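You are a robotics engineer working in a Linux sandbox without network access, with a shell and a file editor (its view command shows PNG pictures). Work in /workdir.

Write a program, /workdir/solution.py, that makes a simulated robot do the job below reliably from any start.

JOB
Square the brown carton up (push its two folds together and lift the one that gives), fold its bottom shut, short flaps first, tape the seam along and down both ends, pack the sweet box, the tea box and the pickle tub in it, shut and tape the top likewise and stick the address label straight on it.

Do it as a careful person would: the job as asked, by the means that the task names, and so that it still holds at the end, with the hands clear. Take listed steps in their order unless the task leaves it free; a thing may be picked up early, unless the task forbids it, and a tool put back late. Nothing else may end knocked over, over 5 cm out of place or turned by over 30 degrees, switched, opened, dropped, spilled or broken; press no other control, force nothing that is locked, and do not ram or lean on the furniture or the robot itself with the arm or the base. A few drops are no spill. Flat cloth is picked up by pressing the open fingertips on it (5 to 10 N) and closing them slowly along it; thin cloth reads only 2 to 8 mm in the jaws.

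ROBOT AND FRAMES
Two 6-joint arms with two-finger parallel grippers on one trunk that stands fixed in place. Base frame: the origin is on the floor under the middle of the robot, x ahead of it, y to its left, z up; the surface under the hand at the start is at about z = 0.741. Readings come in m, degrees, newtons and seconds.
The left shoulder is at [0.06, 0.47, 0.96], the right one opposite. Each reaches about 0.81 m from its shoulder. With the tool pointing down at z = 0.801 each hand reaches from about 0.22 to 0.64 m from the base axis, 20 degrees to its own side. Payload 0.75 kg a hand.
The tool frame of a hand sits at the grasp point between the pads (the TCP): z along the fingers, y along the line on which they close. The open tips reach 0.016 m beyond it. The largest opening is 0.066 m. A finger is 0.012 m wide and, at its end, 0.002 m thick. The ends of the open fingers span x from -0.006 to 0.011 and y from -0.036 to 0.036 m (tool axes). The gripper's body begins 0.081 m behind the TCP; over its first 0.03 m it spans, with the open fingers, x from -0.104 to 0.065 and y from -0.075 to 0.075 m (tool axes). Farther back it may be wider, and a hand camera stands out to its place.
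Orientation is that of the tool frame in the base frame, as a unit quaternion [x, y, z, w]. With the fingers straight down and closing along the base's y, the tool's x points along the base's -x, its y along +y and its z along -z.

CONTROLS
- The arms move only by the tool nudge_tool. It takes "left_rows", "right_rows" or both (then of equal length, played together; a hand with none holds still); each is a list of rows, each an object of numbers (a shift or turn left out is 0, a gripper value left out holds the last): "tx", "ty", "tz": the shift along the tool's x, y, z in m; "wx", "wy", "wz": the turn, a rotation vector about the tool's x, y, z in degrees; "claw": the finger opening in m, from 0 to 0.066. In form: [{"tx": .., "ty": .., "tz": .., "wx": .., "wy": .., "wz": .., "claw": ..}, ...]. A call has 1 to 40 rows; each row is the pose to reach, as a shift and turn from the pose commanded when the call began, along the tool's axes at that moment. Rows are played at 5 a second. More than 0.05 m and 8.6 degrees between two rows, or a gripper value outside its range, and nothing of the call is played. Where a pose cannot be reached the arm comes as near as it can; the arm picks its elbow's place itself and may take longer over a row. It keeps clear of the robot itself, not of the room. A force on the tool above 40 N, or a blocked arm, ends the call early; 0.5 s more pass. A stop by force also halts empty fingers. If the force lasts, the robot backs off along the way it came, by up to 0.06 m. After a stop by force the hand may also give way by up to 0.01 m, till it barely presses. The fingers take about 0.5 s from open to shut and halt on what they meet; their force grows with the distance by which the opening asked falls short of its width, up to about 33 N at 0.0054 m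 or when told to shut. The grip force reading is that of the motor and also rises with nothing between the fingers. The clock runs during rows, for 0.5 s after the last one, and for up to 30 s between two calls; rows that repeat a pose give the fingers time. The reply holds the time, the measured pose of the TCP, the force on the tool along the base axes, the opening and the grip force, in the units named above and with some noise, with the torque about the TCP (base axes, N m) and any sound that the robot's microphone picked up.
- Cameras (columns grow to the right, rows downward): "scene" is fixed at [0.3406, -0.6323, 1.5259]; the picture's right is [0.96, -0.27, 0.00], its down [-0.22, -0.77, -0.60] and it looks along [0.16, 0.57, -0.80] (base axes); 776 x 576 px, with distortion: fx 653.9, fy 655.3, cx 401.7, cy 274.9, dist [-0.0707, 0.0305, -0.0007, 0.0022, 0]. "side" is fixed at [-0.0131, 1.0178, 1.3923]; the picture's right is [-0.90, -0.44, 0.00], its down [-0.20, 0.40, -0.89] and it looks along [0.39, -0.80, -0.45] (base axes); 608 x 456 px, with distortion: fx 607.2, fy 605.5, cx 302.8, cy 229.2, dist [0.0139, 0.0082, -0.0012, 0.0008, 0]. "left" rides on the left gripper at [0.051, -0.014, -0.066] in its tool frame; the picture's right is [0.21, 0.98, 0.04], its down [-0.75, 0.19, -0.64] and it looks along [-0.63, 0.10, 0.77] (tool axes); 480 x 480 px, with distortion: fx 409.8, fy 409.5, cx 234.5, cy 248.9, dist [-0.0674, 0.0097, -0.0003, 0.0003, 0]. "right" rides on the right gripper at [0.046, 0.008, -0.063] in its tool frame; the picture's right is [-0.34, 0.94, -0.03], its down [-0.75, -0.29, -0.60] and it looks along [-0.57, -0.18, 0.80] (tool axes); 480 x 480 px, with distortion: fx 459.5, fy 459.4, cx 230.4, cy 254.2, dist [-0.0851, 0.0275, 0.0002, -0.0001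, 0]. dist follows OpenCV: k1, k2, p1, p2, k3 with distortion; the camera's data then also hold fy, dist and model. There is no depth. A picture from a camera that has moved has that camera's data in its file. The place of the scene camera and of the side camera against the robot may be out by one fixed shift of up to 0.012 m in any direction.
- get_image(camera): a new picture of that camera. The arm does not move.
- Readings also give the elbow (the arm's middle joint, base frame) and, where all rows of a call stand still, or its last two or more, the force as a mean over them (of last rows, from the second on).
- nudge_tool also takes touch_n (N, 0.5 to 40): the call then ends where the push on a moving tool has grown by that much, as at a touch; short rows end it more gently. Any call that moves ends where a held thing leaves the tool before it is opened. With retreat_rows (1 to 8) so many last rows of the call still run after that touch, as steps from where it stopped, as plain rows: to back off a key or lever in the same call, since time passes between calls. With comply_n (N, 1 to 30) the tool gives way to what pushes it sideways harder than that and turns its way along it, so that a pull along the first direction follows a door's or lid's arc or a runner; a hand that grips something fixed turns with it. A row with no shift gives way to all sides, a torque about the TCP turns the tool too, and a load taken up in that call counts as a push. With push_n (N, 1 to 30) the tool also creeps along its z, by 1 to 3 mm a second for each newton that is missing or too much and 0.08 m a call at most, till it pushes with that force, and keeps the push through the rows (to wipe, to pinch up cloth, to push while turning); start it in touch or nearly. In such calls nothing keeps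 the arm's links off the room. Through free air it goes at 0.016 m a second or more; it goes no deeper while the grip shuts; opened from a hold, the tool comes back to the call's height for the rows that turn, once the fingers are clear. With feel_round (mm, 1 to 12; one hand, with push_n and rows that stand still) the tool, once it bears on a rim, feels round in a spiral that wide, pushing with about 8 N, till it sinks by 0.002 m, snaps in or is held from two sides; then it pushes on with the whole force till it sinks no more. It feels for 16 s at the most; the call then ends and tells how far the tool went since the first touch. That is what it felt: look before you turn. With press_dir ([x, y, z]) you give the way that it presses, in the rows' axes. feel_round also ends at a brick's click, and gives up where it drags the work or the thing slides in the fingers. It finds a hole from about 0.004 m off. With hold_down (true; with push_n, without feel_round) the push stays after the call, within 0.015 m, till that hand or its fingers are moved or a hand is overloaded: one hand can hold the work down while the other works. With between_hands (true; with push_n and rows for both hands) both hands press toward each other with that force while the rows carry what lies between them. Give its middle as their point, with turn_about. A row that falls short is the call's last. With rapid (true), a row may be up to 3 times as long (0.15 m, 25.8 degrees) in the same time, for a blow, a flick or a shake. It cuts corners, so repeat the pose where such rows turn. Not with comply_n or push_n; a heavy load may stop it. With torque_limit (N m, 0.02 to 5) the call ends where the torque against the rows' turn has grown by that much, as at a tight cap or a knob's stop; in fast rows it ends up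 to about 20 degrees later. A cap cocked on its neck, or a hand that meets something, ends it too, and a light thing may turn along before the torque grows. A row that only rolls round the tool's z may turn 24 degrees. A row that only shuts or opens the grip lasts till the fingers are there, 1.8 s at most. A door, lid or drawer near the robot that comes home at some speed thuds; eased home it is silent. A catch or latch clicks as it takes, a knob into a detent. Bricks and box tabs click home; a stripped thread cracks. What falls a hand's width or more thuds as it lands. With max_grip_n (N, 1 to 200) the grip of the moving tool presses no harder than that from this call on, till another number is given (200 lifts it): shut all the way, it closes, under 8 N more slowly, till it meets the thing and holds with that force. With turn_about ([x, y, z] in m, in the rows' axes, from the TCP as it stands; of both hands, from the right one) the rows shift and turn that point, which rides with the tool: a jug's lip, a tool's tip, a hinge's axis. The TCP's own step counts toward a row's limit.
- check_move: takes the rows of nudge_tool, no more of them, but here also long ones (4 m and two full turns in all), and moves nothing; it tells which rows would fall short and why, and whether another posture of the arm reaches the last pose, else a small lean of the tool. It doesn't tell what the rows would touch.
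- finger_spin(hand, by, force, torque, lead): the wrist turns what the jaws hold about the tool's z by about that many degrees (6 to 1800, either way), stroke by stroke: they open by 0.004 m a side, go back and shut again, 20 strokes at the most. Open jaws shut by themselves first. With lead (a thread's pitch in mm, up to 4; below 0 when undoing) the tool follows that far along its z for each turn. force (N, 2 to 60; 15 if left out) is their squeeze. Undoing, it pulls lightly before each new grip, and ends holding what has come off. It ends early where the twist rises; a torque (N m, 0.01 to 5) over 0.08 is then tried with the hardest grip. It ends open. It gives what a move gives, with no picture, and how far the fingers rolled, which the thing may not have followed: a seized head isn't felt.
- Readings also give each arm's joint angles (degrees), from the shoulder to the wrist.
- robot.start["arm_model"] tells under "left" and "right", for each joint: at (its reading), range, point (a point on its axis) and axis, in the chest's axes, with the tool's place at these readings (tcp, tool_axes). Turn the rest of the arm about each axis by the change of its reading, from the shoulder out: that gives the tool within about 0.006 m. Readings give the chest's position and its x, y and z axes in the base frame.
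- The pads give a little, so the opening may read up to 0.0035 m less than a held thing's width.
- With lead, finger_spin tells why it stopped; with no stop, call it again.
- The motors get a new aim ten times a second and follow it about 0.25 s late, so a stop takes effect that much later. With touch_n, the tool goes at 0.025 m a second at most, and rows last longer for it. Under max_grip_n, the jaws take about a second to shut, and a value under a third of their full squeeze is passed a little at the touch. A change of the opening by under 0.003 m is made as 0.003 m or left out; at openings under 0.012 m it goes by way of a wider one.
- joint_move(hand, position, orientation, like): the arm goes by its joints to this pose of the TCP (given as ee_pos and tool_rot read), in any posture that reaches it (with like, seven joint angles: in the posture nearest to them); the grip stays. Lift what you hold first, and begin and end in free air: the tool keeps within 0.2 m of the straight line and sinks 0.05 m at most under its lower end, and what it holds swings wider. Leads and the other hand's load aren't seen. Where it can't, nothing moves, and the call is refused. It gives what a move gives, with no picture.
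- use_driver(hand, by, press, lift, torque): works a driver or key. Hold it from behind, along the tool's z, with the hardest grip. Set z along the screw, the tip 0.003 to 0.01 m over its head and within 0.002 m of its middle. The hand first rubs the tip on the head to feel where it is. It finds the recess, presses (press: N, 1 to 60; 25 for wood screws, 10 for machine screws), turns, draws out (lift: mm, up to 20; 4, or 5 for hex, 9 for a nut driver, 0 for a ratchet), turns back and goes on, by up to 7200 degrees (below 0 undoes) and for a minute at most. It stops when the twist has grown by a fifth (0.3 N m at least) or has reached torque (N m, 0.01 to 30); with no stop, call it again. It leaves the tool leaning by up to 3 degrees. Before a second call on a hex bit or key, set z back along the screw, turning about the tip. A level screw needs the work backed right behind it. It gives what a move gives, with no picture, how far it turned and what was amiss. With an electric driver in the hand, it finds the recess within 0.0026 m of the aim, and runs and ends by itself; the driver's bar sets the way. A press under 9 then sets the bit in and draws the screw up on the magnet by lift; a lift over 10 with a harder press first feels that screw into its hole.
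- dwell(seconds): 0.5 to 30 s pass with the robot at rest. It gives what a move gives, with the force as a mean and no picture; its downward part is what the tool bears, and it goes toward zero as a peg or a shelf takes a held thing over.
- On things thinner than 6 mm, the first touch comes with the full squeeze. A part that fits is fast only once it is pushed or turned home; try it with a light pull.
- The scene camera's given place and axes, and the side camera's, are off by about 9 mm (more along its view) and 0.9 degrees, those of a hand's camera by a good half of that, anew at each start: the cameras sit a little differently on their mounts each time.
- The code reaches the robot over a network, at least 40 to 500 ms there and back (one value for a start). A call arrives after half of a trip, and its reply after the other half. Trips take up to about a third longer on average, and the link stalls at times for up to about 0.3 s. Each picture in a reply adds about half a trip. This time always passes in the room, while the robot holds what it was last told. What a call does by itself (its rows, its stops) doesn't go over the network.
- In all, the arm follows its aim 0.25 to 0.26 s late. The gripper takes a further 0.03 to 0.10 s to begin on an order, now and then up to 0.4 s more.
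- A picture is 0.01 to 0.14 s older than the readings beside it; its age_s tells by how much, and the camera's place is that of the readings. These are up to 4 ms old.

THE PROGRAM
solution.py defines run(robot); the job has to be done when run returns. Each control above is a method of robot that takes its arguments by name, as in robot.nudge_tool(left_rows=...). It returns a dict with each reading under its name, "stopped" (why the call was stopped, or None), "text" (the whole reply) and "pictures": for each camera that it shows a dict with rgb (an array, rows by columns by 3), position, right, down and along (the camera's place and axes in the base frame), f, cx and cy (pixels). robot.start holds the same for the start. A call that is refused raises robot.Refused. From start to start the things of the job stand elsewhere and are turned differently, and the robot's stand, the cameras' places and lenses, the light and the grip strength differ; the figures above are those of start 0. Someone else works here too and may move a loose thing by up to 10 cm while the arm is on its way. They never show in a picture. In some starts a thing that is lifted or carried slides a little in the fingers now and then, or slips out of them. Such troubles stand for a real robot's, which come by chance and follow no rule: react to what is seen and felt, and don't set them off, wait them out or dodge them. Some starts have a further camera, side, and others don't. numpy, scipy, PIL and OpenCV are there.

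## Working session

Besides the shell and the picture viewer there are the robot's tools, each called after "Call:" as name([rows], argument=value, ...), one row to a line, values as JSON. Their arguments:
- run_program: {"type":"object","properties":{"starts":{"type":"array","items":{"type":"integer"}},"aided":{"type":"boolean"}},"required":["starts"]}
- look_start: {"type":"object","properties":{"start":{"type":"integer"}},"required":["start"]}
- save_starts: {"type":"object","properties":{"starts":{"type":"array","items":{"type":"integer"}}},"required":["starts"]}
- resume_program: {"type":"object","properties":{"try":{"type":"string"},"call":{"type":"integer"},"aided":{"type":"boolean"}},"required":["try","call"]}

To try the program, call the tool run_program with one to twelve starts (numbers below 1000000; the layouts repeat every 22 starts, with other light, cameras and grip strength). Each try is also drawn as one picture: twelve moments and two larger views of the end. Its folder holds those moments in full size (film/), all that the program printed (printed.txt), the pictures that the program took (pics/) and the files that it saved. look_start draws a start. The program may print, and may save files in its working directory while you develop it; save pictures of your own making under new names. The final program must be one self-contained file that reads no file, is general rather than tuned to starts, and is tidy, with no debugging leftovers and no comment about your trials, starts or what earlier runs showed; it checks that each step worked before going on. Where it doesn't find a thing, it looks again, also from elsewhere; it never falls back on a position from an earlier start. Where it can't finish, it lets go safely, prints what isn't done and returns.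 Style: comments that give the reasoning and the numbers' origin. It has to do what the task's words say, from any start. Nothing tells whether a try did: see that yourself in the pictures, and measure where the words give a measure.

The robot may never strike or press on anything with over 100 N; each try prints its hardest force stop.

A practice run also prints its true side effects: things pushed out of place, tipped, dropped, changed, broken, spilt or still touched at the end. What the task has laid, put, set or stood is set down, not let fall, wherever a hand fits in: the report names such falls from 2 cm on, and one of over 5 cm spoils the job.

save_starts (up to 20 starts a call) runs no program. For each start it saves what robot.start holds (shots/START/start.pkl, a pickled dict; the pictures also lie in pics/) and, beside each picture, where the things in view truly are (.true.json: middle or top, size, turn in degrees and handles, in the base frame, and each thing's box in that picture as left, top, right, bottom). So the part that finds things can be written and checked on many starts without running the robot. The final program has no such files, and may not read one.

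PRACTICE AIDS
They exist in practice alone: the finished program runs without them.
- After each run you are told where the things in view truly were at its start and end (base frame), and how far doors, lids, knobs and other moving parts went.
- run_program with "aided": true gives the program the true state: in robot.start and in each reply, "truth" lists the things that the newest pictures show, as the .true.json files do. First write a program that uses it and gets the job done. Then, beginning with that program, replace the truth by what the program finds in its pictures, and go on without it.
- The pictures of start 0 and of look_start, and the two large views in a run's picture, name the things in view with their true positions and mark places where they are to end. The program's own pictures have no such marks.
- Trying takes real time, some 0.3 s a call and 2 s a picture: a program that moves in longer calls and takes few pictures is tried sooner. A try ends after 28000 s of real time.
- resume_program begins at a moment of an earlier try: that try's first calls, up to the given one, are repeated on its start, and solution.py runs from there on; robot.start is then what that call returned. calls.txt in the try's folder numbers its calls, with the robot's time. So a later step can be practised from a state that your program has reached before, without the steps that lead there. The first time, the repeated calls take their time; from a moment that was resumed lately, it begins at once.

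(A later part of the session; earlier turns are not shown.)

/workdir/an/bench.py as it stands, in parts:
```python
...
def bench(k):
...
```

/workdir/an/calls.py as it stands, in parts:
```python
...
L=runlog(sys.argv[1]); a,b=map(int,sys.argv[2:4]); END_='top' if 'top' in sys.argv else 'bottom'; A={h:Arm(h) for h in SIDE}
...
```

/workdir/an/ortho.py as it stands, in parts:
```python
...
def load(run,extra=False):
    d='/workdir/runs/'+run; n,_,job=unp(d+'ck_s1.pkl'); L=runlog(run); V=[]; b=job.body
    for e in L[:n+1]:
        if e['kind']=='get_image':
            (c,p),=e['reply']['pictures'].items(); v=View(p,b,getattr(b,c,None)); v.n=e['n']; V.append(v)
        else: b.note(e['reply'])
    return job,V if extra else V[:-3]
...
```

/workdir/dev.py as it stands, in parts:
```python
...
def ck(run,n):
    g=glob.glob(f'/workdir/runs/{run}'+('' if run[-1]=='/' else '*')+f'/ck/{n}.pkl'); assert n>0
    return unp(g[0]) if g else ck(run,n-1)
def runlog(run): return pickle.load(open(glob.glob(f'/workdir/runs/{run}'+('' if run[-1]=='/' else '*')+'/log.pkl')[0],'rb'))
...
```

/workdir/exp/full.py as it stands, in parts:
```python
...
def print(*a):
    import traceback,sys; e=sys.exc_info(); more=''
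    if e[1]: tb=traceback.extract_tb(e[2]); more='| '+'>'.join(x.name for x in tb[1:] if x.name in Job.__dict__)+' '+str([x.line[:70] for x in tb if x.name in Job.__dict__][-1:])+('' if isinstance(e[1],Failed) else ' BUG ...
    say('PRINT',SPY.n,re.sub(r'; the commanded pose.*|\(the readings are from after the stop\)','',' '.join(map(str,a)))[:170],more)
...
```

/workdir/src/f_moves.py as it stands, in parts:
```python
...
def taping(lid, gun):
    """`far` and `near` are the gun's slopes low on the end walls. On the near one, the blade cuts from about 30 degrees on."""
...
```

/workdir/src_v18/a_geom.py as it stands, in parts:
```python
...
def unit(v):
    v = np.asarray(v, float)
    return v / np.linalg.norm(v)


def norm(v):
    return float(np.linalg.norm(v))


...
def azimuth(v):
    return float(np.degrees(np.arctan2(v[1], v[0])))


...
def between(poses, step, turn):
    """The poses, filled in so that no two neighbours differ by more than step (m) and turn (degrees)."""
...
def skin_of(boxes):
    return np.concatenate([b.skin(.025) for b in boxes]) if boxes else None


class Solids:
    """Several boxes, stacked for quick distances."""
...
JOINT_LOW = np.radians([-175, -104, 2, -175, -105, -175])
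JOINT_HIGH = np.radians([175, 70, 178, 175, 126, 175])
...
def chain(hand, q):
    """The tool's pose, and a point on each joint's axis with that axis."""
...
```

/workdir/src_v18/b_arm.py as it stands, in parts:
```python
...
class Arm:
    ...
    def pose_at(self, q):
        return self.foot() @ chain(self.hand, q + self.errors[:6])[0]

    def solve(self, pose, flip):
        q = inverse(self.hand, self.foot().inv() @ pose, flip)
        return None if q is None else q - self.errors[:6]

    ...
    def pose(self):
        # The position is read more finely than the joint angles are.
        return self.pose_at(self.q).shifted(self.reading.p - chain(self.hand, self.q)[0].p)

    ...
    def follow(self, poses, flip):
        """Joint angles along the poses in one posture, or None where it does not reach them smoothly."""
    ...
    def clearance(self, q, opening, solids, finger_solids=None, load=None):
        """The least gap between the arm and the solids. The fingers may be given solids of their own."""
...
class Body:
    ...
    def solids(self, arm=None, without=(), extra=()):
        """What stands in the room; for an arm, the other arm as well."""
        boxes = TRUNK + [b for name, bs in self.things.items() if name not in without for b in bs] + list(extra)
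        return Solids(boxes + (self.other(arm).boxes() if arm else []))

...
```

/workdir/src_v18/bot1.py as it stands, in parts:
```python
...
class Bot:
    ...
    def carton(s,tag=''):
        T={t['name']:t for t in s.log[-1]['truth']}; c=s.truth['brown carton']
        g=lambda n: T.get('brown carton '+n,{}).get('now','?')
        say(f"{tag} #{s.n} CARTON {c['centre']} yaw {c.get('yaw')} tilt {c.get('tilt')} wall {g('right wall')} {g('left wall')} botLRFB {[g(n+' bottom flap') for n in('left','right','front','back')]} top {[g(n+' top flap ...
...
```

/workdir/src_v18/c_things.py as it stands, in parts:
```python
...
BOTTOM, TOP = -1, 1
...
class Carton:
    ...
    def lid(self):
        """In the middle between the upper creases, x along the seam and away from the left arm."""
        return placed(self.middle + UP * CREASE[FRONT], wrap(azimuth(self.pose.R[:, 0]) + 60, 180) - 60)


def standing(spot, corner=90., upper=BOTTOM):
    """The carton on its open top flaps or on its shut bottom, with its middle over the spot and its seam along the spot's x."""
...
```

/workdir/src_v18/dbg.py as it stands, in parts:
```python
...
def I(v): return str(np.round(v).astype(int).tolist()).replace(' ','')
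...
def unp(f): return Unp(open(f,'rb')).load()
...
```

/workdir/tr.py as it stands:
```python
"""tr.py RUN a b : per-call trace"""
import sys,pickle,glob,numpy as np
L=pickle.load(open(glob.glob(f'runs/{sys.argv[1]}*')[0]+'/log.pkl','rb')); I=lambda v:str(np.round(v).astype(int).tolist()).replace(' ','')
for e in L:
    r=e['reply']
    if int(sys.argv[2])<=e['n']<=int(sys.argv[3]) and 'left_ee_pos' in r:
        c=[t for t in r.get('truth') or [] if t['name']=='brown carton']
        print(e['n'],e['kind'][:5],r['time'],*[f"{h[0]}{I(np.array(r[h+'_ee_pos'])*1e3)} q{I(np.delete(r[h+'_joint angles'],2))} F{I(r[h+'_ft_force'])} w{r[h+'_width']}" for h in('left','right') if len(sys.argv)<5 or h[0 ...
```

```bash
cd /workdir && cat src/b_arm.py
```

```text
# ======================================================================== moving

SAG = np.radians([0, .16, .13, 1., .15, 0])       # how far the soft joints yield, per N m
GIVE = np.radians([.67, .3, .23, .8, .26, 1.])    # the same under a push, which the motors do not offset
ROW_KEYS = ('tx', 'ty', 'tz', 'wx', 'wy', 'wz')


class Arm:
    """One arm's state. Poses are true ones: the readings, corrected by `errors`."""

    def __init__(self, hand):
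        self.hand = hand
        # Joint offsets (6, rad), shift and tilt of the arm's foot (3 + 3), and of its camera (3 + 3).
        self.errors = np.zeros(18)
        self.drag = np.zeros(6)         # -1..1: which way each joint's friction last held it back
        self.trim = np.zeros(3)         # added to the aim where the hand came to rest beside it
        self.idle = True                # it may be moved out of the other arm's way
        self.carry(False)

    def carry(self, holding, load=(), weight=(0., TIP)):
        """Note what the hand holds: its boxes, and its weight (N) with the point where that acts, in tool axes."""
        self.holding, self.load, self.weight = holding, load, weight
        self.grasp = self.width if holding else 0.

    def foot(self):
        base = shoulder(self.hand)
        return Pose(base + self.errors[6:9], from_vec(self.errors[9:12])) @ Pose(-base)

    def pose_at(self, q):
        return self.foot() @ chain(self.hand, q + self.errors[:6])[0]

    def solve(self, pose, flip):
        q = inverse(self.hand, self.foot().inv() @ pose, flip)
        return None if q is None else q - self.errors[:6]

    def read(self, reply):
        self.q = np.radians(np.delete(reply[self.hand + '_joint angles'], 2))
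        self.reading = Pose(reply[self.hand + '_ee_pos'], chain(self.hand, self.q)[0].R)
        self.force = np.array(reply.get(self.hand + '_mean force', reply[self.hand + '_ft_force']))
        self.width = reply[self.hand + '_width']

    @property
    def pose(self):
        # The position is read more finely than the joint angles are.
        return self.pose_at(self.q).shifted(self.reading.p - chain(self.hand, self.q)[0].p)

    def order_for(self, q, ease=1.):
        """The pose to order so that the joints, which sag and stick, come to rest at q."""
        self.drag = ease * np.clip(self.drag + np.degrees(q - self.aim_q) / .4, -1, 1)
        self.aim_q = q
        torque = gravity_torques(self.hand, q)
        friction = np.radians([.2, .12 + .064 * abs(torque[1]), .36, .16, .14, .24])
        lift = GIVE * push_torques(self.hand, q, self.weight[0] * UP, self.weight[1])
        return chain(self.hand, q - SAG * torque + lift + self.drag * friction)[0]

    @property
    def flipped(self):
        return self.aim_q[4] + self.errors[4] < 0

    def pressing(self, pose, force, at=TIP):
        """The aim under which the soft arm stays at `pose` while its point `at` exerts `force`."""
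        q = self.solve(pose, self.flipped)
        if q is None:
            raise OutOfReach(f'the {self.hand} arm does not reach')
        return self.pose_at(q + GIVE * push_torques(self.hand, q, force, at))

    def take_stock(self):
        """After a stop the robot orders the pose that it measures, and sags from there."""
        self.aim, self.aim_q, self.drag, self.trim = self.pose, self.q, np.zeros(6), np.zeros(3)
        self.order = self.order_for(self.q)

    def follow(self, poses, flip):
        """Joint angles along the poses in one posture, or None where it does not reach them smoothly."""
        path = []
        for pose in poses:
            q = self.solve(pose, flip)
            # A straight wrist or elbow is avoided: there a small step needs a large turn of the joints.
            if q is None or (q < JOINT_LOW + .05).any() or (q > JOINT_HIGH - .05).any() or abs(q[4]) < .12 or q[2] < .5:
                return None
            if path and np.abs(q - path[-1]).max() > .9:
                return None
            path.append(q)

    def clearance(self, q, opening, solids, finger_solids=None, load=None):
        """The least gap between the arm and the solids. The fingers may be given solids of their own."""
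        tool, joints, _ = chain(self.hand, q + self.errors[:6])
        tool = self.foot() @ tool
        links = link_points(joints)
        gaps = solids.distance(np.concatenate([links, tool @ BODY_POINTS]))
        gaps[:len(links)] -= LINK_RADIUS
        near = finger_points(round(opening, 3))
        if load is not None:
            near = np.concatenate([near, load])
        return float(min(gaps.min(), (finger_solids or solids).distance(tool @ near).min()))

    def boxes(self, q=None, opening=None):
        q = self.q if q is None else q
        own = arm_boxes(self.hand, q + self.errors[:6], self.width if opening is None else opening)
        return [b.moved(self.foot()) for b in own] + [b.moved(self.pose_at(q)) for b in self.load]


class Body:
    """Both arms: straight moves by rows, and moves by the joints round what is in the way."""

    def __init__(self, robot):
        self.robot = robot
        self.left, self.right = self.arms = Arm('left'), Arm('right')
        self.things = {}                # name: boxes of all that the arms have to keep clear of
        self.scene_errors = np.zeros(6)     # shift and tilt of the scene camera
        self.casts = {}                 # each camera's colour cast, under its arm (None for the scene camera)
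        self.chance = np.random.default_rng(0)
        self.heard = ''                 # the sounds since this was last emptied
        self.note(robot.start)
        for arm in self.arms:
            arm.take_stock()

    def note(self, reply):
        """Take in a reply. Gives why the call fell short, if it did."""
        self.reply = reply
        self.heard += str(reply.get('heard') or '')
        stop = str(reply.get('stopped') or '')
        # Less than this is within what the soft joints give anyway.
        if any(float(m) > .008 or float(deg) > 5 for m, deg in re.findall(r'short by ([\d.]+) m and ([\d.]+) degrees', reply.get('text', ''))):
            stop = stop or 'out of reach'
        for arm in self.arms:
            arm.read(reply)
            if stop:
                arm.take_stock()
        for arm in self.arms:
            if arm.width < arm.grasp - .012 or arm.holding and f'({arm.hand} hand): the held thing left' in stop:
                name = arm.holding.name
                arm.carry(False)
                raise Missed(f'the {name} slipped out of the hand')
        return stop

    def other(self, arm):
        return self.right if arm is self.left else self.left

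    def solids(self, arm=None, without=(), extra=()):
        """What stands in the room; for an arm, the other arm as well."""
        boxes = TRUNK + [b for name, bs in self.things.items() if name not in without for b in bs] + list(extra)
        return Solids(boxes + (self.other(arm).boxes() if arm else []))

    def play(self, rows, claws, ease=1., **options):
        """Play one pose a row for each arm in `rows`."""
        first, count = 0, len(next(iter(rows.values())))
        while first < count:
            angles = {arm: [arm.solve(pose.shifted(arm.trim), arm.flipped)
                            for pose in poses[first:first + 40]] for arm, poses in rows.items()}
            if any(q is None or (q < JOINT_LOW).any() or (q > JOINT_HIGH).any() for path in angles.values() for q in path):
                raise OutOfReach('an arm does not reach')
            call = {}
            for arm, path in angles.items():
                start = arm.order.inv()
                steps = [start @ arm.order_for(q, ease) for q in path]
                arm.order, arm.aim = arm.order @ steps[-1], rows[arm][first + len(path) - 1]
                call[arm.hand + '_rows'] = [
                    dict(zip(ROW_KEYS, [*s.p.tolist(), *np.degrees(to_vec(s.R)).tolist()])) for s in steps]
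                if claws.get(arm) is not None:
                    for row, claw in zip(call[arm.hand + '_rows'], np.broadcast_to(claws[arm], count)[first:]):
                        row['claw'] = float(claw)
            stop = self.note(self.robot.nudge_tool(**call, **options))
            # Card that slides off both fingers is reported as lost even if the hand only pushed it.
            if slid := re.search(r'in row (\d+) .* the held thing left', stop):
                first += int(slid[1])
                self.move_both({arm: [poses[first - 1]] for arm, poses in rows.items()}, rest=0)
            elif stop:
                raise Stopped(f'a move was stopped: {stop}')
            else:
                first += 40

    def move(self, arm, poses, step=.025, turn=7., rest=1, claw=None, **options):
        """Go straight through the poses. `rest` rows at the end let the lagging arm arrive."""
        poses = between([arm.aim] + (poses if isinstance(poses, list) else [poses]), step, turn)[1:]
        self.play({arm: poses + poses[-1:] * rest}, {arm: claw}, **options)

    def move_both(self, ways, step=.025, turn=7., rest=1, **options):
        """As move, for both arms in step; `ways` gives each as many poses."""
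        rows = {arm: [arm.aim] for arm in ways}
        for goals in zip(*ways.values()):
            pairs = [(rows[arm][-1], goal) for arm, goal in zip(ways, goals)]
            n = max(len(between(pair, step, turn)) - 1 for pair in pairs)
            for arm, (a, b) in zip(ways, pairs):
                rows[arm] += [a.toward(b, k / n) for k in range(1, n + 1)]
        self.play({arm: r[1:] + r[-1:] * rest for arm, r in rows.items()}, {}, **options)

    def grip(self, arm, opening, **options):
        self.move(arm, arm.aim, rest=3, claw=opening, **options)
        return arm.width

    def settle(self, *arms):
        """Take out most of what the hands, in free air, still lie off their aims."""
        for arm in arms:
            arm.trim = np.clip(arm.trim + .75 * (arm.aim.p - arm.pose.p), -.012, .012)
        self.move_both({arm: [arm.aim] for arm in arms})

    def creep(self, arm, goal, stages=3):
        """Go straight to the goal in stages, and before each take out what the hand lies beside its line."""
        start, way = arm.aim, unit(goal.p - arm.aim.p)
        for k in range(1, stages + 1):
            off = arm.aim.p - arm.pose.p
            arm.trim = np.clip(arm.trim + .75 * (off - way * (off @ way)), -.012, .012)
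            self.move(arm, start.toward(goal, k / stages), step=.008)

    def wait(self, seconds):
        self.note(self.robot.dwell(seconds=seconds))

    def route(self, arm, goal, margin):
        """Joint angles to pass on the way to `goal`: none, or the shortest free one of many random detours."""
        solids, load, start = self.solids(arm), skin_of(arm.load), arm.q
        lever = np.array([.6, .6, .45, .2, .25, .14]) + (.1 if arm.load else 0)    # metres swept per radian

        def gap(q):
            return arm.clearance(q, arm.width, solids, load=load)

        ends = [(q, gap(q) - .002) for q in (start, goal)]

        def free(a, b):
            n = int(norm((b - a) * lever) / .02) + 2
            for k in sorted(range(1, n + 1), key=lambda k: -(k & -k)):      # coarse steps first
                q = a + (b - a) * k / n
                # The ends may lie nearer to things than the margin; it grows with the way from them.
                if gap(q) < min(margin, *(g + growth * norm((q - end) * lever) for end, g in ends)):
                    return False
            return True

        def detour(q):
            return np.clip(q + self.chance.normal([0, -.3, -.1, 0, 0, 0], [.3, .25, .3, .4, .4, .4]) * self.chance.uniform(.2, 1.5),
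                           JOINT_LOW + .1, JOINT_HIGH - .1)

        def way_out(q):
            """The roomiest of some places to which the hand can go straight from q."""
            paths = [arm.follow([arm.pose_at(q).back(.03).shifted(shift)], q[4] + arm.errors[4] < 0) for shift in self.chance.normal(.04 * UP, .04, (60, 3))]
            return max([q] + [path[0] for path in paths if path is not None and free(q, path[0])], key=gap)

        def cost(way):
            """What is carried may slip anywhere, so it is best kept low over the table."""
            path = [start, *way, goal]
            fall = Solids(self.things['table']).distance(np.array([arm.pose_at(q).p for q in path])).max() if arm.holding else 0
            return np.linalg.norm(np.diff(path, axis=0) * lever, axis=1).sum() + 3 * fall

        for count, growth in ((0, .12), (40, .12), (100, .12), (300, .06), (600, .03)):
            first, last = ([way_out(start)], [way_out(goal)]) if count > 40 else ([], [])
            ways = [[]] + [[detour(start + (goal - start) * self.chance.random())] for _ in range(count)]
            ways += [[detour(start), detour(goal)] for _ in range(count)]
            ways = [first + w + last for w in ways if all(q[2] > .5 and abs(q[4]) > .1 and chain(arm.hand, q)[1][3, 0] > .1 for q in w)]
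            for way in sorted(ways, key=cost):
                if all(free(a, b) for a, b in zip([start, *way], [*way, goal])):
                    return way
        raise NoRoom(f'no free way for the {arm.hand} arm')

    def go(self, arm, goal, margin=.03):
        """Move by the joints, through free air, to the joint angles `goal`."""
        arm.trim = np.zeros(3)
        for q in self.route(arm, goal, margin) + [goal]:
            self.swing(arm, q)

    def swing(self, arm, q, depth=0):
        start = arm.aim_q = arm.q
        order = arm.order_for(q)
        try:
            reply = self.robot.joint_move(hand=arm.hand, position=order.p.tolist(), like=np.insert(np.degrees(q), 2, 0).tolist(),
                                          orientation=Rotation.from_matrix(order.R).as_quat().tolist())
        except self.robot.Refused as refusal:
            # joint_move refuses ways that bulge or sink much; their halves do so less.
            if depth == 3:
                raise Failed(f'the {arm.hand} arm cannot go on: {refusal}')
            self.swing(arm, (start + q) / 2, depth + 1)
            self.swing(arm, q, depth + 1)
            return
        arm.aim, arm.order = arm.pose_at(q), order
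        if self.note(reply):
            raise Stopped(f'the {arm.hand} arm was stopped on its way')

    def park(self, arm):
        """Fold the arm up over its own side of the trunk, out of the other's way."""
        self.go(arm, np.radians([5, -35, 105, 0, 85, 0]))
        arm.idle = True

    def choose(self, move, ignored=(), alone=False, enough=.02):
        """The best option of a move that the arm can follow, as (joint angles, poses, ...).

        Costs count in metres of clearance, and more clearance than `enough` earns nothing.
        """
        arm, best, best_score = getattr(self, move.hand), None, -np.inf
        solids = [self.solids(None if alone else arm, (*ignored, *move.ignores, *more)) for more in ((), move.touches)]
        load = skin_of(move.load)
        for option in sorted(move.options, key=lambda o: o[0]):
            if enough - option[0] <= best_score:
                break
            poses = between(option[1], .04, 12.)
            for flip in (False, True):
                path = arm.follow(poses, flip)
                if path is None:
                    continue
                cost = option[0] + .0005 * np.abs(path[0] - arm.q).max() + .02 * max(0., .45 - np.abs(path[:, 4]).min())
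                gap = enough
                for q in path[::-1]:
                    gap = min(gap, arm.clearance(q, move.opening, *solids, load))
                    if gap < move.least or gap - cost <= best_score:
                        break
                else:
                    best, best_score = (path, *option[1:]), gap - cost
        if best is None:
            raise NoRoom(f'the {arm.hand} arm finds no room for its move')
        return best

    def can(self, move, ignored=()):
        with suppress(NoRoom):
            return self.choose(move, ignored, alone=True, enough=max(move.least, .006))

    def begin(self, move, margin=.025, alone=False):
        """Bring the hand, opened as the move needs it, to where the move begins. Gives (poses, ...)."""
        arm = getattr(self, move.hand)
        other = self.other(arm)
        try:
            path, *chosen = self.choose(move, alone=alone or other.idle)
        except NoRoom:
            # The shapes that stand for the arm and the things are some millimetres too large.
            move.least -= .007
            path, *chosen = self.choose(move, alone=alone or other.idle)
        if other.idle:
            passing = [*np.linspace(arm.q, path[0], 12), *path]
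            if min(arm.clearance(q, OPEN, Solids(other.boxes()), load=skin_of(arm.load)) for q in passing) < .05:
                self.park(other)
        if not arm.holding and abs(arm.width - move.opening) > .003:
            self.grip(arm, move.opening)
        self.go(arm, path[0], margin)
        arm.idle = False
        return chosen


class Move:
    """The ways in which a hand can do something, as options of (cost, poses, ...).

    The whole arm may come near the things that it `ignores`; the fingers and their load may
    also come near those that it `touches`. To all else the gap is to be `least` or more.
    """

    def __init__(self, hand, opening, options, ignores=(), touches=(), load=(), least=.003):
        self.hand, self.opening, self.options = hand, opening, options
        self.ignores, self.touches, self.load, self.least = ignores, touches, load, least
```

```bash
cd /workdir && cat dev.py | head -80; cat an/hits.py; ls an | tr '\n' ' '; grep -n "^42[4-7]\b" runs/095_start317/calls.txt | cut -c1-400
```

```text
"""from dev import * : loads the sources into this namespace (offline analysis)"""
import sys,glob,os
_src=''.join(open(f).read() for f in sorted(glob.glob('/workdir/src/[a-z]_*.py'))+['/workdir/src/dbg.py'])
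_cwd=os.getcwd(); os.makedirs('/tmp/mock',exist_ok=True); os.chdir('/tmp/mock'); exec(compile(_src,'src','exec')); os.chdir(_cwd)
def ck(run,n):
    g=glob.glob(f'/workdir/runs/{run}'+('' if run[-1]=='/' else '*')+f'/ck/{n}.pkl'); assert n>0
    return unp(g[0]) if g else ck(run,n-1)
def runlog(run): return pickle.load(open(glob.glob(f'/workdir/runs/{run}'+('' if run[-1]=='/' else '*')+'/log.pkl')[0],'rb'))
say=print
import json
def truth(n):
    T={}
    for f in glob.glob(f'/workdir/shots/{n}/pics/*.true.json'):
        for t in json.load(open(f))['things']: T[t['name']]=t
    return T
def shot(n): return pickle.load(open(f'/workdir/shots/{n}/start.pkl','rb'))
LAY=pickle.load(open('/workdir/an/lay.pkl','rb'))
class Rb:
    def __init__(s,start): s.start=start
def views_of(run,upto=10**9):
    """body and the Views of a run"""
    L=runlog(run); b=Body(Rb(L[0]['reply'])); V=[]
    for e in L[1:upto]:
        if e['kind']=='get_image':
            (c,p),=e['reply']['pictures'].items(); v=View(p,b,getattr(b,c,None)); v.n=e['n']; v.truth={t['name']:t for t in e['reply'].get('truth') or []}; V.append(v)
        else: b.note(e['reply'])
    return b,V
def shot_view(n):
    s=shot(n); b=Body(Rb(s)); return b,View(s['pictures']['scene'],b)
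def mont(ims,cols,w,name='/workdir/v/a.png'):
    ims=[cv2.resize(i,(w,int(w*i.shape[0]/i.shape[1])),interpolation=cv2.INTER_AREA) for i in ims]; h=max(i.shape[0] for i in ims)
    ims=[np.pad(i,((0,h-i.shape[0]),(0,0),(0,0))) for i in ims]; ims+=[ims[0]*0]*(-len(ims)%cols)
    cv2.imwrite(name,np.vstack([np.hstack(ims[i:i+cols]) for i in range(0,len(ims),cols)])[...,::-1])
np.set_printoptions(precision=2,suppress=True,linewidth=200)
def job_view(run,n,L=None):
    """the Job as it was before picture n, and that picture's View"""
    L=L or {e['n']:e for e in runlog(run)}; m=n
    while not glob.glob(f'/workdir/runs/{run}'+('' if run[-1]=='/' else '*')+f'/ck/{m}.pkl'):
        m-=1; assert m>0
    job=ck(run,m)[2]; (c,p),=L[n]['reply']['pictures'].items(); v=View(p,job.body,getattr(job.body,c,None)); v.truth={t['name']:t for t in L[n]['reply'].get('truth') or []}
    return job,v
import dev
from dev import *
exec(open('an/tr.py').read().split('def draw')[0].split('from dev import *')[1])
class B: things={}
ims=[]
for a in sys.argv[1:]:
    run,n=a.split(':'); J=unp(f'runs/{run}/ck_s2.pkl')[2]; body=B(); body.casts={(k.hand if k else None):v for k,v in (getattr(J.body,'casts',None) or J.bench.sight.casts).items()}
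    views,last,args,t,c=load(run,n); pl=(c or last).boxes()
    for v in views:
        v.body=body; e=Edges(v,pl,2).match(); h=e.hits(pl); im=v.rgb.copy(); P=v.pixels(e.points(pl)[:,:2])
        for (a,b),k,w in zip(P,h,e.weight): cv2.line(im,tuple(a.astype(int)),tuple(b.astype(int)),(0,255,0) if k else (255,255,0) if w>.25 else (255,0,0),1)
        print(run,n,v.arm,h.sum(),len(h)); 
        if len(P) and not v.arm: c0=P.reshape(-1,2).mean(0).astype(int); im=im[max(c0[1]-110,0):c0[1]+110,c0[0]-110:c0[0]+110]
        ims.append(im)
mont(ims,4,400)
003_start0_cams.pkl 003_start5_cams.pkl again.py bench.py bend.py cal_10.pkl cal_13.pkl cal_16.pkl cal_2.pkl cal_23.pkl cal_3.pkl cal_7.pkl cal_8.pkl calls.py casts.py chk.py col.py conf.py design.py drag.py drag2.py dry.py dry_stubs.py errmodel.py extreme.py fill2.py fill8.py fing.py flapeval.py flapprof.py flatfit.py furn.pkl gap.py gq.py gs.py gunlay.py gunpic.py hits.py hover.py ingun.py lab.py lay.pkl layouts.py lg.py lib.py mask.py mkbench.py mklay.py near.py nl.py nl2.py nlest.py null.py ortho.py p1.py p2.py p3.py p4.py pk.py planwhy.py raise.py resurvey.py retrack.py retrack2.py rg.py rg2.py roller.py roof.py scene_err.pkl shotcam.py slide.py slides.py sq.py st2.py stations.py steep.py stiff.py stray.py swing.py t1.py t2.py t3.py t4.py t5.py t6.py t7.py t8.py t9.py tab.py tab2.py tables.pkl tape.py taped2.py tilt.py tones.py top.py top2.py tr.py truecam.py truegun.py wring.py 424:424 722.7 s get_image
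425:425 725.1 s joint_move
426:426 728.5 s joint_move
427:427 729.7 s dwell
```

```bash
cd /workdir && cat exp/full.py | head -120; cat mk.sh
```

```text
MAKE=Job
STOP=None; PRE=''
def truth_carton(T):
    T={n[13:]:t for n,t in T.items() if n.startswith('brown carton')}; N=('front','right','back','left')
    w=next((90+f*(T[f'{n} wall']['now']-90) for n,f in(('left',1),('right',1),('back',-1)) if f'{n} wall' in T),None)
    if w is None: return None
    c=Carton(Pose(),w); A=[];B=[]
    for k,n in enumerate(N):
        t=T.get(n+' wall' if k else '')
        if t: A.append(c.wall(k).p); B.append(t['centre'])
        for e,en in((-1,'bottom'),(1,'top')):
            t=T.get(f'{n} {en} flap'); c.flaps[k,e]=t['now'] if t else np.nan
            if t: A.append(c.flap_box(k,e).pose.p); B.append(t['centre'])
    A,B=np.array(A),np.array(B); R=Rotation.align_vectors(B-B.mean(0),A-A.mean(0))[0].as_matrix()
    c.pose=Pose(B.mean(0)-R@A.mean(0),R); return c
def merged(views):
    T={}
    for v in views: T.update(v.truth)
    return T
_picture=Sight.picture
def picture(self,arm=None):
    v=_picture(self,arm); v.n=SPY.n; v.truth=dict(SPY.now); return v
Sight.picture=picture
def gauge(): return getattr(JOB,'G',Pose())
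SHARES=[]
_polish=polish
def polish(*a,**k):
    r=_polish(*a,**k); SHARES.append(r[1]); return r
_track=Bench.track
def track(self,views,shift=.015,corners=None,flaps=None):
    SHARES.clear(); last=self.carton; t0=time.time(); c=_track(self,views,shift,corners,flaps); t=truth_carton(merged(views))
    os.makedirs('tr',exist_ok=True); pickle.dump(([v.n for v in views],[(v.rgb,v.told,v.q,v.arm and v.arm.hand,v.focal,v.centre,v.dist,v.pose,v.robot) for v in views],last,(shift,corners,flaps),t,gauge(),c),open(f'tr/{SPY.n}.pkl','wb'))
    s=f'track #{SPY.n} v{len(views)} {time.time()-t0:.0f}s share {max(SHARES+[0]):.2f}'
    if c: s+=f' moved {I((c.middle-last.middle)*1e3)} {wrap(azimuth(c.pose.R[:,0])-azimuth(last.pose.R[:,0]),180):.0f} corner {c.corner:.0f} flaps {I([c.flaps[k] for k in flaps or {}])}'
    if t:
        e=c or last; e=e.at(gauge()@e.pose); up=abs(e.pose.R[2,1])>.5
        s+=f' | ERR {I((e.middle-t.middle)*1e3)} {wrap(azimuth(e.pose.R[:,0])-azimuth(t.pose.R[:,0]),180):.1f} true corner {t.corner:.0f} tilt {np.degrees(np.arccos(min(1,abs(t.pose.R[2,1 if up else 2])))):.0f} flaps '+str([round(t.flaps[t.facing(-e.wall(k[0]).R[:,2])],0) for k in flaps or {}]).replace('.0','').replace(' ','')
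    say(s); return c
Bench.track=track
def report(tag,thing,views,ok):
    t=merged(views).get({'tape gun':'red tape gun'}.get(thing.name,thing.name)); s=f'{tag} #{SPY.n} {thing.name} {ok}'
    if t and ok and hasattr(JOB,'G'):
        p=gauge()@thing.pose; s+=f' ERR {I((p.p-t["centre"])[:2]*1e3)} {wrap(azimuth(p.R[:,0])-t["yaw"]-90*(thing.name=="address label"),thing.period):.0f}'
        if norm((p.p-t["centre"])[:2])<.004 and (thing.period<90 or abs(wrap(azimuth(p.R[:,0])-t["yaw"]-90*(thing.name=="address label"),thing.period))<3): return ok
    if hasattr(JOB,'G') or not ok: say(s)
    return ok
_spot=Bench.spot; Bench.spot=lambda s,thing,views,bar=0:_spot(s,thing,views,1) if bar else report('spot',thing,views,_spot(s,thing,views))
_confirm=Bench.confirm; Bench.confirm=lambda s,thing,view:report('confirm',thing,[view],_confirm(s,thing,view))
def main(job):
    steps=job.steps()+[('tidying up',job.tidy_up)]; exec(PRE,globals(),dict(job=job,body=job.body,bench=job.bench,left=job.left,right=job.right))
    for k in range(getattr(job,'k',0),STOP or len(steps)):
        job.k=k; checkpoint(job,f's{k}'); say('--',steps[k][0])
        if not job.accomplish(*steps[k]): say('EXC gave up'); break
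        if k==0:
            t=truth_carton(SPY.T)
            if t: job.G=t.pose@job.bench.carton.pose.inv(); say('gauge',I((job.G@job.bench.carton.middle-job.bench.carton.middle)*1e3),round(azimuth(job.G.R[:,0]),1))
            class V: truth=SPY.T
            for g in(*job.bench.goods,job.bench.gun,job.bench.label): report('survey',g,[V],True)
        if k==1: job.plan.swept=[]; say(' '.join(f'{n} {I([*s.p[:2]*1e3,azimuth(s.R[:,0])])}' for n,s in vars(job.plan).items() if isinstance(s,Pose)))
_bare=Bench.shows_bare
def shows_bare(s,views,normal,spots):
    v=_bare(s,views,normal,spots)
    if v: say('bare',SPY.n,len(views),I(normal),'False')
    return v
Bench.shows_bare=shows_bare
_roller=Bench.find_roller
def find_roller(s,view,guess):
    v=_roller(s,view,guess); say('roller',SPY.n,I(guess*1e3),'False' if v is None else I((v-guess)*1e3)); return v
Bench.find_roller=find_roller
def print(*a):
    import traceback,sys; e=sys.exc_info(); more=''
    if e[1]: tb=traceback.extract_tb(e[2]); more='| '+'>'.join(x.name for x in tb[1:] if x.name in Job.__dict__)+' '+str([x.line[:70] for x in tb if x.name in Job.__dict__][-1:])+('' if isinstance(e[1],Failed) else ' BUG '+repr(e[1])+tb[-1].line)
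    say('PRINT',SPY.n,re.sub(r'; the commanded pose.*|\(the readings are from after the stop\)','',' '.join(map(str,a)))[:170],more)
Carton.facing=lambda s,d:(min(range(4),key=lambda k:s.wall(k).R[:,2]@d),s.upper)
Job.label_manner=None; Job.slip=np.zeros(3)
_share=Sight.share
def share(s,view,colour,points):
    v=_share(s,view,colour,points); say('share',SPY.n,colour,round(v,2),view.sees(points).sum(),len(points),'False' if v<.6 else ''); return v
Sight.share=share
_packed=Bench.packed
def packed(s,good):
    v=_packed(s,good); say('packed',SPY.n,good.name,v); return v
Bench.packed=packed
if [ $1 = full ]; then X=; else X=exp/$1.py; fi
cat src/[a-z]_*.py src/dbg.py exp/full.py $X > solution.py
[ -n "$4" ] && echo "PRE='''$4'''" >> solution.py
if [ -n "$2" ]; then D=$(ls -d runs/$2 2>/dev/null || ls -d runs/$2*); if [ -f $D/ck/$3.pkl ]; then cp $D/ck/$3.pkl resume.pkl; else cp $D/ck_$3.pkl resume.pkl && grep "CK $3 " $D/log.txt; fi; fi
python3 -m py_compile solution.py
```

```bash
cd /workdir && cat an/swing.py | head -40; cat > an/j317.py <<'E'
from dev import *
run='095_start317/'; L={e['n']:e for e in runlog(run)}
job=ck(run,424)[2]; b=job.body; a=b.left
for n in (422,425,426):
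    e=L[n]; r=e['reply']; print(n,r['time'],I(np.array(e['kw']['like'])),r['left_joint angles'],r['text'][:200].replace('\n',' '))
q0=np.radians(np.delete(L[425]['reply']['left_joint angles'],2)); q1=np.radians(np.delete(L[426]['reply']['left_joint angles'],2))
S=Solids(b.things['carton'])
for t in np.linspace(0,1,21):
    q=q0+(q1-q0)*t; P=a.pose_at(q); print(round(t,2),I(P.p*1e3),P.R[:,2],round(a.clearance(q,.066,S)*1e3))
E
./py an/j317.py
```

```text
from dev import *
for d in sorted(glob.glob('runs/'+sys.argv[1])):
    try: L=[e for e in pickle.load(open(d+'/log.pkl','rb')) if e['kind']in('nudge_tool','joint_move')]
    except Exception: continue
    out=[]
    for a,b in zip(L,L[1:]):
        if b['kind']=='joint_move' and b['kw']['hand']=='right' and .019<a['reply']['right_width']<.0245 and a['reply']['right_grip_force']>10:
            A=Arm('right'); A.read(a['reply']); q0=A.q.copy(); A.read(b['reply']); q1=A.q.copy()
            t=[np.degrees(np.arccos((A.pose_at(q)@GUN_HOLD.inv()).R[2,2])) for q in np.linspace(q0,q1,20)]
            if max(t)>100 or b['reply'].get('stopped'): out.append(f"{b['n']}:{max(t):.0f}"+('!' if b['reply'].get('stopped') else ''))
    print(d[5:],*out)
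422 721.5 [68,50,0,33,-36,96,-91] [67.7, 50.0, 0.0, 33.0, -35.8, 95.5, -91.0] time: 721.5 left_ee_pos: [0.3825, -0.0097, 0.9817] left_tool_rot: [0.929, 0.21, 0.301, -0.05] left_ft_force: [-4.4, 10.9, -2.0] left_wrist_torque: [-0.12, 0.05, 0.0] left_width: 0.0659 left_grip_force
425 725.1 [51,37,0,60,38,34,-72] [51.2, 37.1, 0.0, 59.2, 38.3, 34.7, -71.8] time: 725.1 left_ee_pos: [0.431, -0.1042, 1.0243] left_tool_rot: [0.675, 0.557, -0.207, 0.437] left_ft_force: [7.2, -8.1, -0.6] left_wrist_torque: [0.11, -0.09, -0.09] left_width: 0.0659 left_grip_for
426 728.5 [34,25,0,101,171,-72,-21] [34.3, 24.3, 0.0, 100.6, 170.7, -71.9, -20.8] time: 728.5 left_ee_pos: [0.3809, 0.2879, 0.8484] left_tool_rot: [0.858, -0.487, -0.136, -0.09] left_ft_force: [1.1, -1.1, 1.9] left_wrist_torque: [-0.04, -0.06, -0.06] left_width: 0.0659 left_grip_fo
0.0 [435,-98,1023] [ 0.19 -0.82 -0.54] 109
0.05 [449,-97,1033] [ 0.24 -0.85 -0.47] 113
0.1 [465,-92,1041] [ 0.3  -0.86 -0.4 ] 110
0.15 [483,-83,1047] [ 0.38 -0.86 -0.34] 106
0.2 [502,-71,1051] [ 0.46 -0.84 -0.3 ] 101
0.25 [521,-54,1051] [ 0.54 -0.79 -0.28] 96
0.3 [540,-34,1048] [ 0.62 -0.73 -0.27] 90
0.35 [557,-11,1041] [ 0.7  -0.66 -0.28] 84
0.4 [571,15,1031] [ 0.76 -0.57 -0.3 ] 77
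0.45 [582,43,1017] [ 0.81 -0.48 -0.35] 70
0.5 [589,73,1000] [ 0.83 -0.37 -0.41] 61
0.55 [590,103,982] [ 0.84 -0.26 -0.48] 53
0.6 [586,133,961] [ 0.82 -0.16 -0.56] 50
0.65 [577,162,940] [ 0.77 -0.06 -0.64] 46
0.7 [562,190,919] [ 0.7   0.04 -0.72] 41
0.75 [542,215,900] [ 0.6   0.12 -0.79] 33
0.8 [517,237,882] [ 0.48  0.18 -0.86] 34
0.85 [488,256,867] [ 0.34  0.23 -0.91] 40
0.9 [456,271,856] [ 0.19  0.26 -0.95] 50
0.95 [422,282,848] [ 0.03  0.27 -0.96] 59
1.0 [387,289,846] [-0.14  0.26 -0.96] 67
```

```bash
cd /workdir && cat > an/jm.py <<'E'
from dev import *
R=[]
for d in sorted(glob.glob('runs/09[25]_*')+glob.glob('runs/08[0-9]_*')):
    try: L=[e for e in pickle.load(open(d+'/log.pkl','rb'))]
    except Exception: continue
    for a,b in zip(L,L[1:]):
        if b['kind']=='joint_move':
            h=b['kw']['hand']
            try: q0=np.radians(np.delete(a['reply'][h+'_joint angles'],2)); q1=np.radians(np.delete(b['reply'][h+'_joint angles'],2))
            except KeyError: continue
            P=np.array([chain(h,q)[0].p for q in np.linspace(q0,q1,21)]); u=unit(P[-1]-P[0]+1e-9); s=np.clip((P-P[0])@u,0,norm(P[-1]-P[0]))
            bul=np.linalg.norm(P-P[0]-s[:,None]*u,axis=1).max(); bul2=np.linalg.norm(P-np.linspace(P[0],P[-1],21),axis=1).max(); sink=min(P[0,2],P[-1,2])-P[:,2].min()
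            C=lambda r:next((t for t in r.get('truth') or [] if t['name']=='brown carton'),None)
            c0,c1=C(a['reply']),C(b['reply']); mv=norm(np.array(c0['centre'])-c1['centre']) if c0 and c1 else 0
            R.append((d[5:],b['n'],h,b['reply']['time']-a['reply']['time'],np.degrees(np.abs(q1-q0)),bul,bul2,sink,mv,np.linalg.norm(np.diff(P,axis=0),axis=1).sum()))
pickle.dump(R,open('/tmp/jm.pkl','wb'))
print(len(R))
print('largest bulges'); 
for r in sorted(R,key=lambda r:-r[5])[:25]: print(r[0],r[1],r[2],round(r[3],1),I(r[4]),I(np.array(r[5:])*1e3))
print('sinks')
for r in sorted(R,key=lambda r:-r[7])[:6]: print(r[0],r[1],r[2],round(r[3],1),I(r[4]),I(np.array(r[5:])*1e3))
print('moved')
for r in R:
    if r[8]>.004: print(r[0],r[1],r[2],round(r[3],1),I(r[4]),I(np.array(r[5:])*1e3))
E
time ./py an/jm.py; ./py an/calls.py 095_start317/ 393 398 top sweet | cut -c1-200
```

```text
7447
largest bulges
084_start116 365 left 3.9 [60,73,42,84,145,62] [325,331,0,0,1000]
095_start314 347 left 4.9 [58,61,34,91,148,64] [318,325,0,0,980]
081_start64 502 left 4.3 [65,69,36,158,140,136] [301,301,0,0,866]
080_start64 380 left 4.6 [26,76,26,98,155,60] [284,290,0,0,845]
080_start64 348 left 3.8 [26,76,27,98,155,60] [284,289,0,0,843]
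080_start64 332 left 3.8 [25,76,27,98,155,59] [283,288,0,0,840]
080_start64 364 left 4.3 [25,76,25,97,155,59] [283,288,0,0,840]
095_start312 364 left 3.6 [44,63,50,73,133,98] [280,281,0,0,926]
081_start73 118 right 5.1 [102,72,63,121,110,163] [273,304,0,0,843]
081_start76 218 right 4.2 [34,40,52,128,165,38] [271,271,0,0,641]
092_start219 248 right 4.2 [34,40,49,134,160,41] [267,268,0,0,637]
092_start204 374 left 3.9 [33,71,45,67,147,82] [267,267,0,0,861]
084_start116 249 right 4.0 [34,42,52,131,159,38] [266,266,0,0,628]
080_start74 469 right 4.4 [96,47,9,115,178,126] [265,280,0,0,731]
095_start319 284 right 4.0 [39,43,51,124,160,27] [265,265,0,0,630]
095_start305 107 right 3.6 [46,85,58,132,118,22] [265,276,0,0,752]
080_start52 550 right 4.2 [96,47,10,115,177,126] [265,279,0,0,731]
095_start314 219 right 3.9 [35,43,53,129,158,30] [265,265,0,0,623]
092_start153 216 right 3.9 [34,42,51,133,156,37] [264,264,0,0,627]
086_start204 396 left 3.8 [36,65,40,66,144,83] [264,264,0,0,858]
084_start106 206 right 4.1 [36,42,52,132,154,39] [260,261,0,0,621]
095_start304 207 right 4.2 [35,40,49,128,158,32] [260,261,0,0,619]
092_start216 229 right 3.8 [37,39,50,127,157,34] [259,260,0,0,613]
084_start87 241 right 3.9 [35,40,51,125,157,31] [259,259,0,0,610]
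080_start59 605 left 3.8 [63,54,14,152,133,123] [258,259,0,0,741]
sinks
084_start104 364 right 5.3 [6,28,38,224,146,85] [233,236,87,0,785]
092_start213 278 left 2.5 [12,4,40,88,57,88] [90,101,75,0,305]
092_start219 375 left 2.7 [49,7,9,64,83,45] [73,86,73,0,257]
095_start313 305 left 3.5 [43,37,11,37,145,42] [121,129,70,0,287]
080_start53 299 right 5.6 [23,15,35,244,94,51] [149,151,70,0,547]
080_start48 391 right 3.8 [52,24,14,146,2,115] [116,158,67,0,394]
moved
080_start47 673 left 2.3 [70,40,18,71,55,59] [89,102,0,96,469]
080_start47 750 left 1.5 [21,19,3,16,28,16] [15,16,0,39,183]
080_start47 821 left 1.5 [19,19,3,27,26,7] [14,15,0,28,145]
080_start52 360 left 1.4 [11,27,14,7,12,22] [8,8,0,5,160]
080_start64 187 left 1.3 [12,29,13,16,13,9] [7,7,0,5,163]
080_start74 525 left 1.6 [23,8,15,14,14,53] [14,14,0,75,223]
081_start86 187 left 1.2 [14,22,12,17,4,9] [8,8,0,6,161]
092_start214 221 left 1.4 [11,23,22,5,8,21] [8,8,0,5,153]
092_start218 196 left 1.5 [14,29,15,19,16,2] [7,7,0,5,159]
095_start317 426 left 3.4 [17,13,41,132,107,51] [183,191,0,151,634]
393 g right C[413,-78,785] y-176 t90 w87 [-1,1,-46,-46] sweet[558,345,751] y166 t0  
394 g scene C[413,-78,785] y-176 t90 w87 [-1,1,-46,-46] sweet[558,345,751] y166 t0  
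395 j l0 [511,360,820] F[-5,1,1] w66 C[413,-78,785] y-176 t90 w? [-1,1,-46,-46] sweet[589,329,751] y168 t0  
396 d C[413,-78,785] y-176 t90 w? [-1,1,-46,-46] sweet[614,316,751] y168 t0  
397 g left C[413,-78,785] y-176 t90 w? [-1,1,-46,-46] sweet[614,316,751] y168 t0  
398 j l0 [447,376,956] F[0,-1,-2] w66 C[413,-78,785] y-176 t90 w87 [-1,1,-46,-46] sweet[614,316,751] y168 t0  
real	0m14.432s
user	0m11.853s
sys	0m2.464s
```

```bash
cd /workdir && cat > an/w316.py <<'E'
from dev import *
run='095_start316/'
job=ck(run,733)[2]; b=job.body; a=b.right; J0=unp('runs/'+run+'ck_s2.pkl')[2]
print('errors then',np.degrees(J0.body.right.errors[:6]),'now',np.degrees(a.errors[:6]))
for nm,B,lid in(('plan then',J0.body,standing(job.plan.top,upper=TOP).lid),('plan now',b,standing(job.plan.top,upper=TOP).lid),('seen',b,job.bench.carton.lid)):
    a=B.right; print(nm,I(lid.p*1e3),azimuth(lid.R[:,0]))
    m=taping(lid,job.bench.gun); S=[B.solids(None,('carton',*[g.name for g in job.bench.goods]))]*2
    for o in m.options:
        poses=between(o[1],.04,12.); s=f'{o[2:]}'
        for flip in(False,True):
            path=a.follow(poses,flip)
            if path is None:
                k=next(k for k in range(1,len(poses)+1) if a.follow(poses[:k],flip) is None); q=a.solve(poses[k-1],flip); s+=f' | {k}/{len(poses)} {None if q is None else I(np.degrees(q))}'
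            else: s+=f' | OK gap {min(a.clearance(q,m.opening,*S,skin_of(m.load)) for q in path)*1e3:.0f} minq2 {np.degrees(path[:,2].min()):.0f}'
        print(s)
for k,v in b.things.items(): print(k,[(I(x.pose.p*1e3),I(x.half*2e3)) for x in v][:2])
print(np.degrees(JOINT_LOW),np.degrees(JOINT_HIGH))
E
./py an/w316.py
```

```text
errors then [-0.4   0.46 -0.74 -0.54  1.91 -0.53] now [-0.4   0.46 -0.74 -0.54  1.91 -0.53]
plan then [380,-140,845] -55.0
(108, 19) | 24/29 None | 1/29 [27,-8,108,-178,-40,169]
(108, 22) | 24/29 [93,73,22,-76,101,19] | 1/29 [27,-8,108,-178,-40,169]
(108, 25) | OK gap -7 minq2 30 | 1/28 [27,-8,108,-178,-40,169]
(100, 19) | 24/29 None | 1/29 [27,-8,108,-178,-40,169]
(100, 22) | 24/29 [93,73,22,-76,101,19] | 1/29 [27,-8,108,-178,-40,169]
(100, 25) | OK gap 2 minq2 30 | 1/28 [27,-8,108,-178,-40,169]
(94, 19) | 22/27 None | 1/27 [27,-8,108,-178,-40,169]
(94, 22) | 22/27 [93,73,22,-76,101,19] | 1/27 [27,-8,108,-178,-40,169]
(94, 25) | OK gap 4 minq2 30 | 1/26 [27,-8,108,-178,-40,169]
plan now [380,-140,845] -55.0
(108, 19) | 24/29 None | 1/29 [27,-8,108,-178,-40,169]
(108, 22) | 24/29 [93,73,22,-76,101,19] | 1/29 [27,-8,108,-178,-40,169]
(108, 25) | OK gap -7 minq2 30 | 1/28 [27,-8,108,-178,-40,169]
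(100, 19) | 24/29 None | 1/29 [27,-8,108,-178,-40,169]
(100, 22) | 24/29 [93,73,22,-76,101,19] | 1/29 [27,-8,108,-178,-40,169]
(100, 25) | OK gap 2 minq2 30 | 1/28 [27,-8,108,-178,-40,169]
(94, 19) | 22/27 None | 1/27 [27,-8,108,-178,-40,169]
(94, 22) | 22/27 [93,73,22,-76,101,19] | 1/27 [27,-8,108,-178,-40,169]
(94, 25) | OK gap 4 minq2 30 | 1/26 [27,-8,108,-178,-40,169]
seen [377,-142,843] -57.1575577847221
(108, 19) | 24/29 None | 1/29 [28,-10,110,179,-40,173]
(108, 22) | 24/29 None | 1/29 [28,-10,110,179,-40,173]
(108, 25) | 23/28 None | 1/28 [28,-10,110,179,-40,173]
(100, 19) | 24/29 None | 1/29 [28,-10,110,179,-40,173]
(100, 22) | 24/29 None | 1/29 [28,-10,110,179,-40,173]
(100, 25) | 23/28 None | 1/28 [28,-10,110,179,-40,173]
(94, 19) | 22/27 None | 1/27 [28,-10,110,179,-40,173]
(94, 22) | 22/27 None | 1/27 [28,-10,110,179,-40,173]
(94, 25) | 21/26 None | 1/26 [28,-10,110,179,-40,173]
table [('[700,-100,671]', '[1200,2200,142]')]
leaflet [('[622,-427,837]', '[300,424,162]')]
carton [('[442,-101,793]', '[210,101,4]'), ('[435,-232,793]', '[150,93,4]')]
counter [('[528,352,767]', '[170,170,50]'), ('[797,489,767]', '[20,70,50]')]
address label [('[566,-78,780]', '[122,122,75]'), ('[512,-71,816]', '[57,76,2]')]
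tape gun [('[265,-647,771]', '[133,20,34]'), ('[288,-854,771]', '[63,82,58]')]
[-175. -104.    2. -175. -105. -175.] [175.  70. 178. 175. 126. 175.]
```

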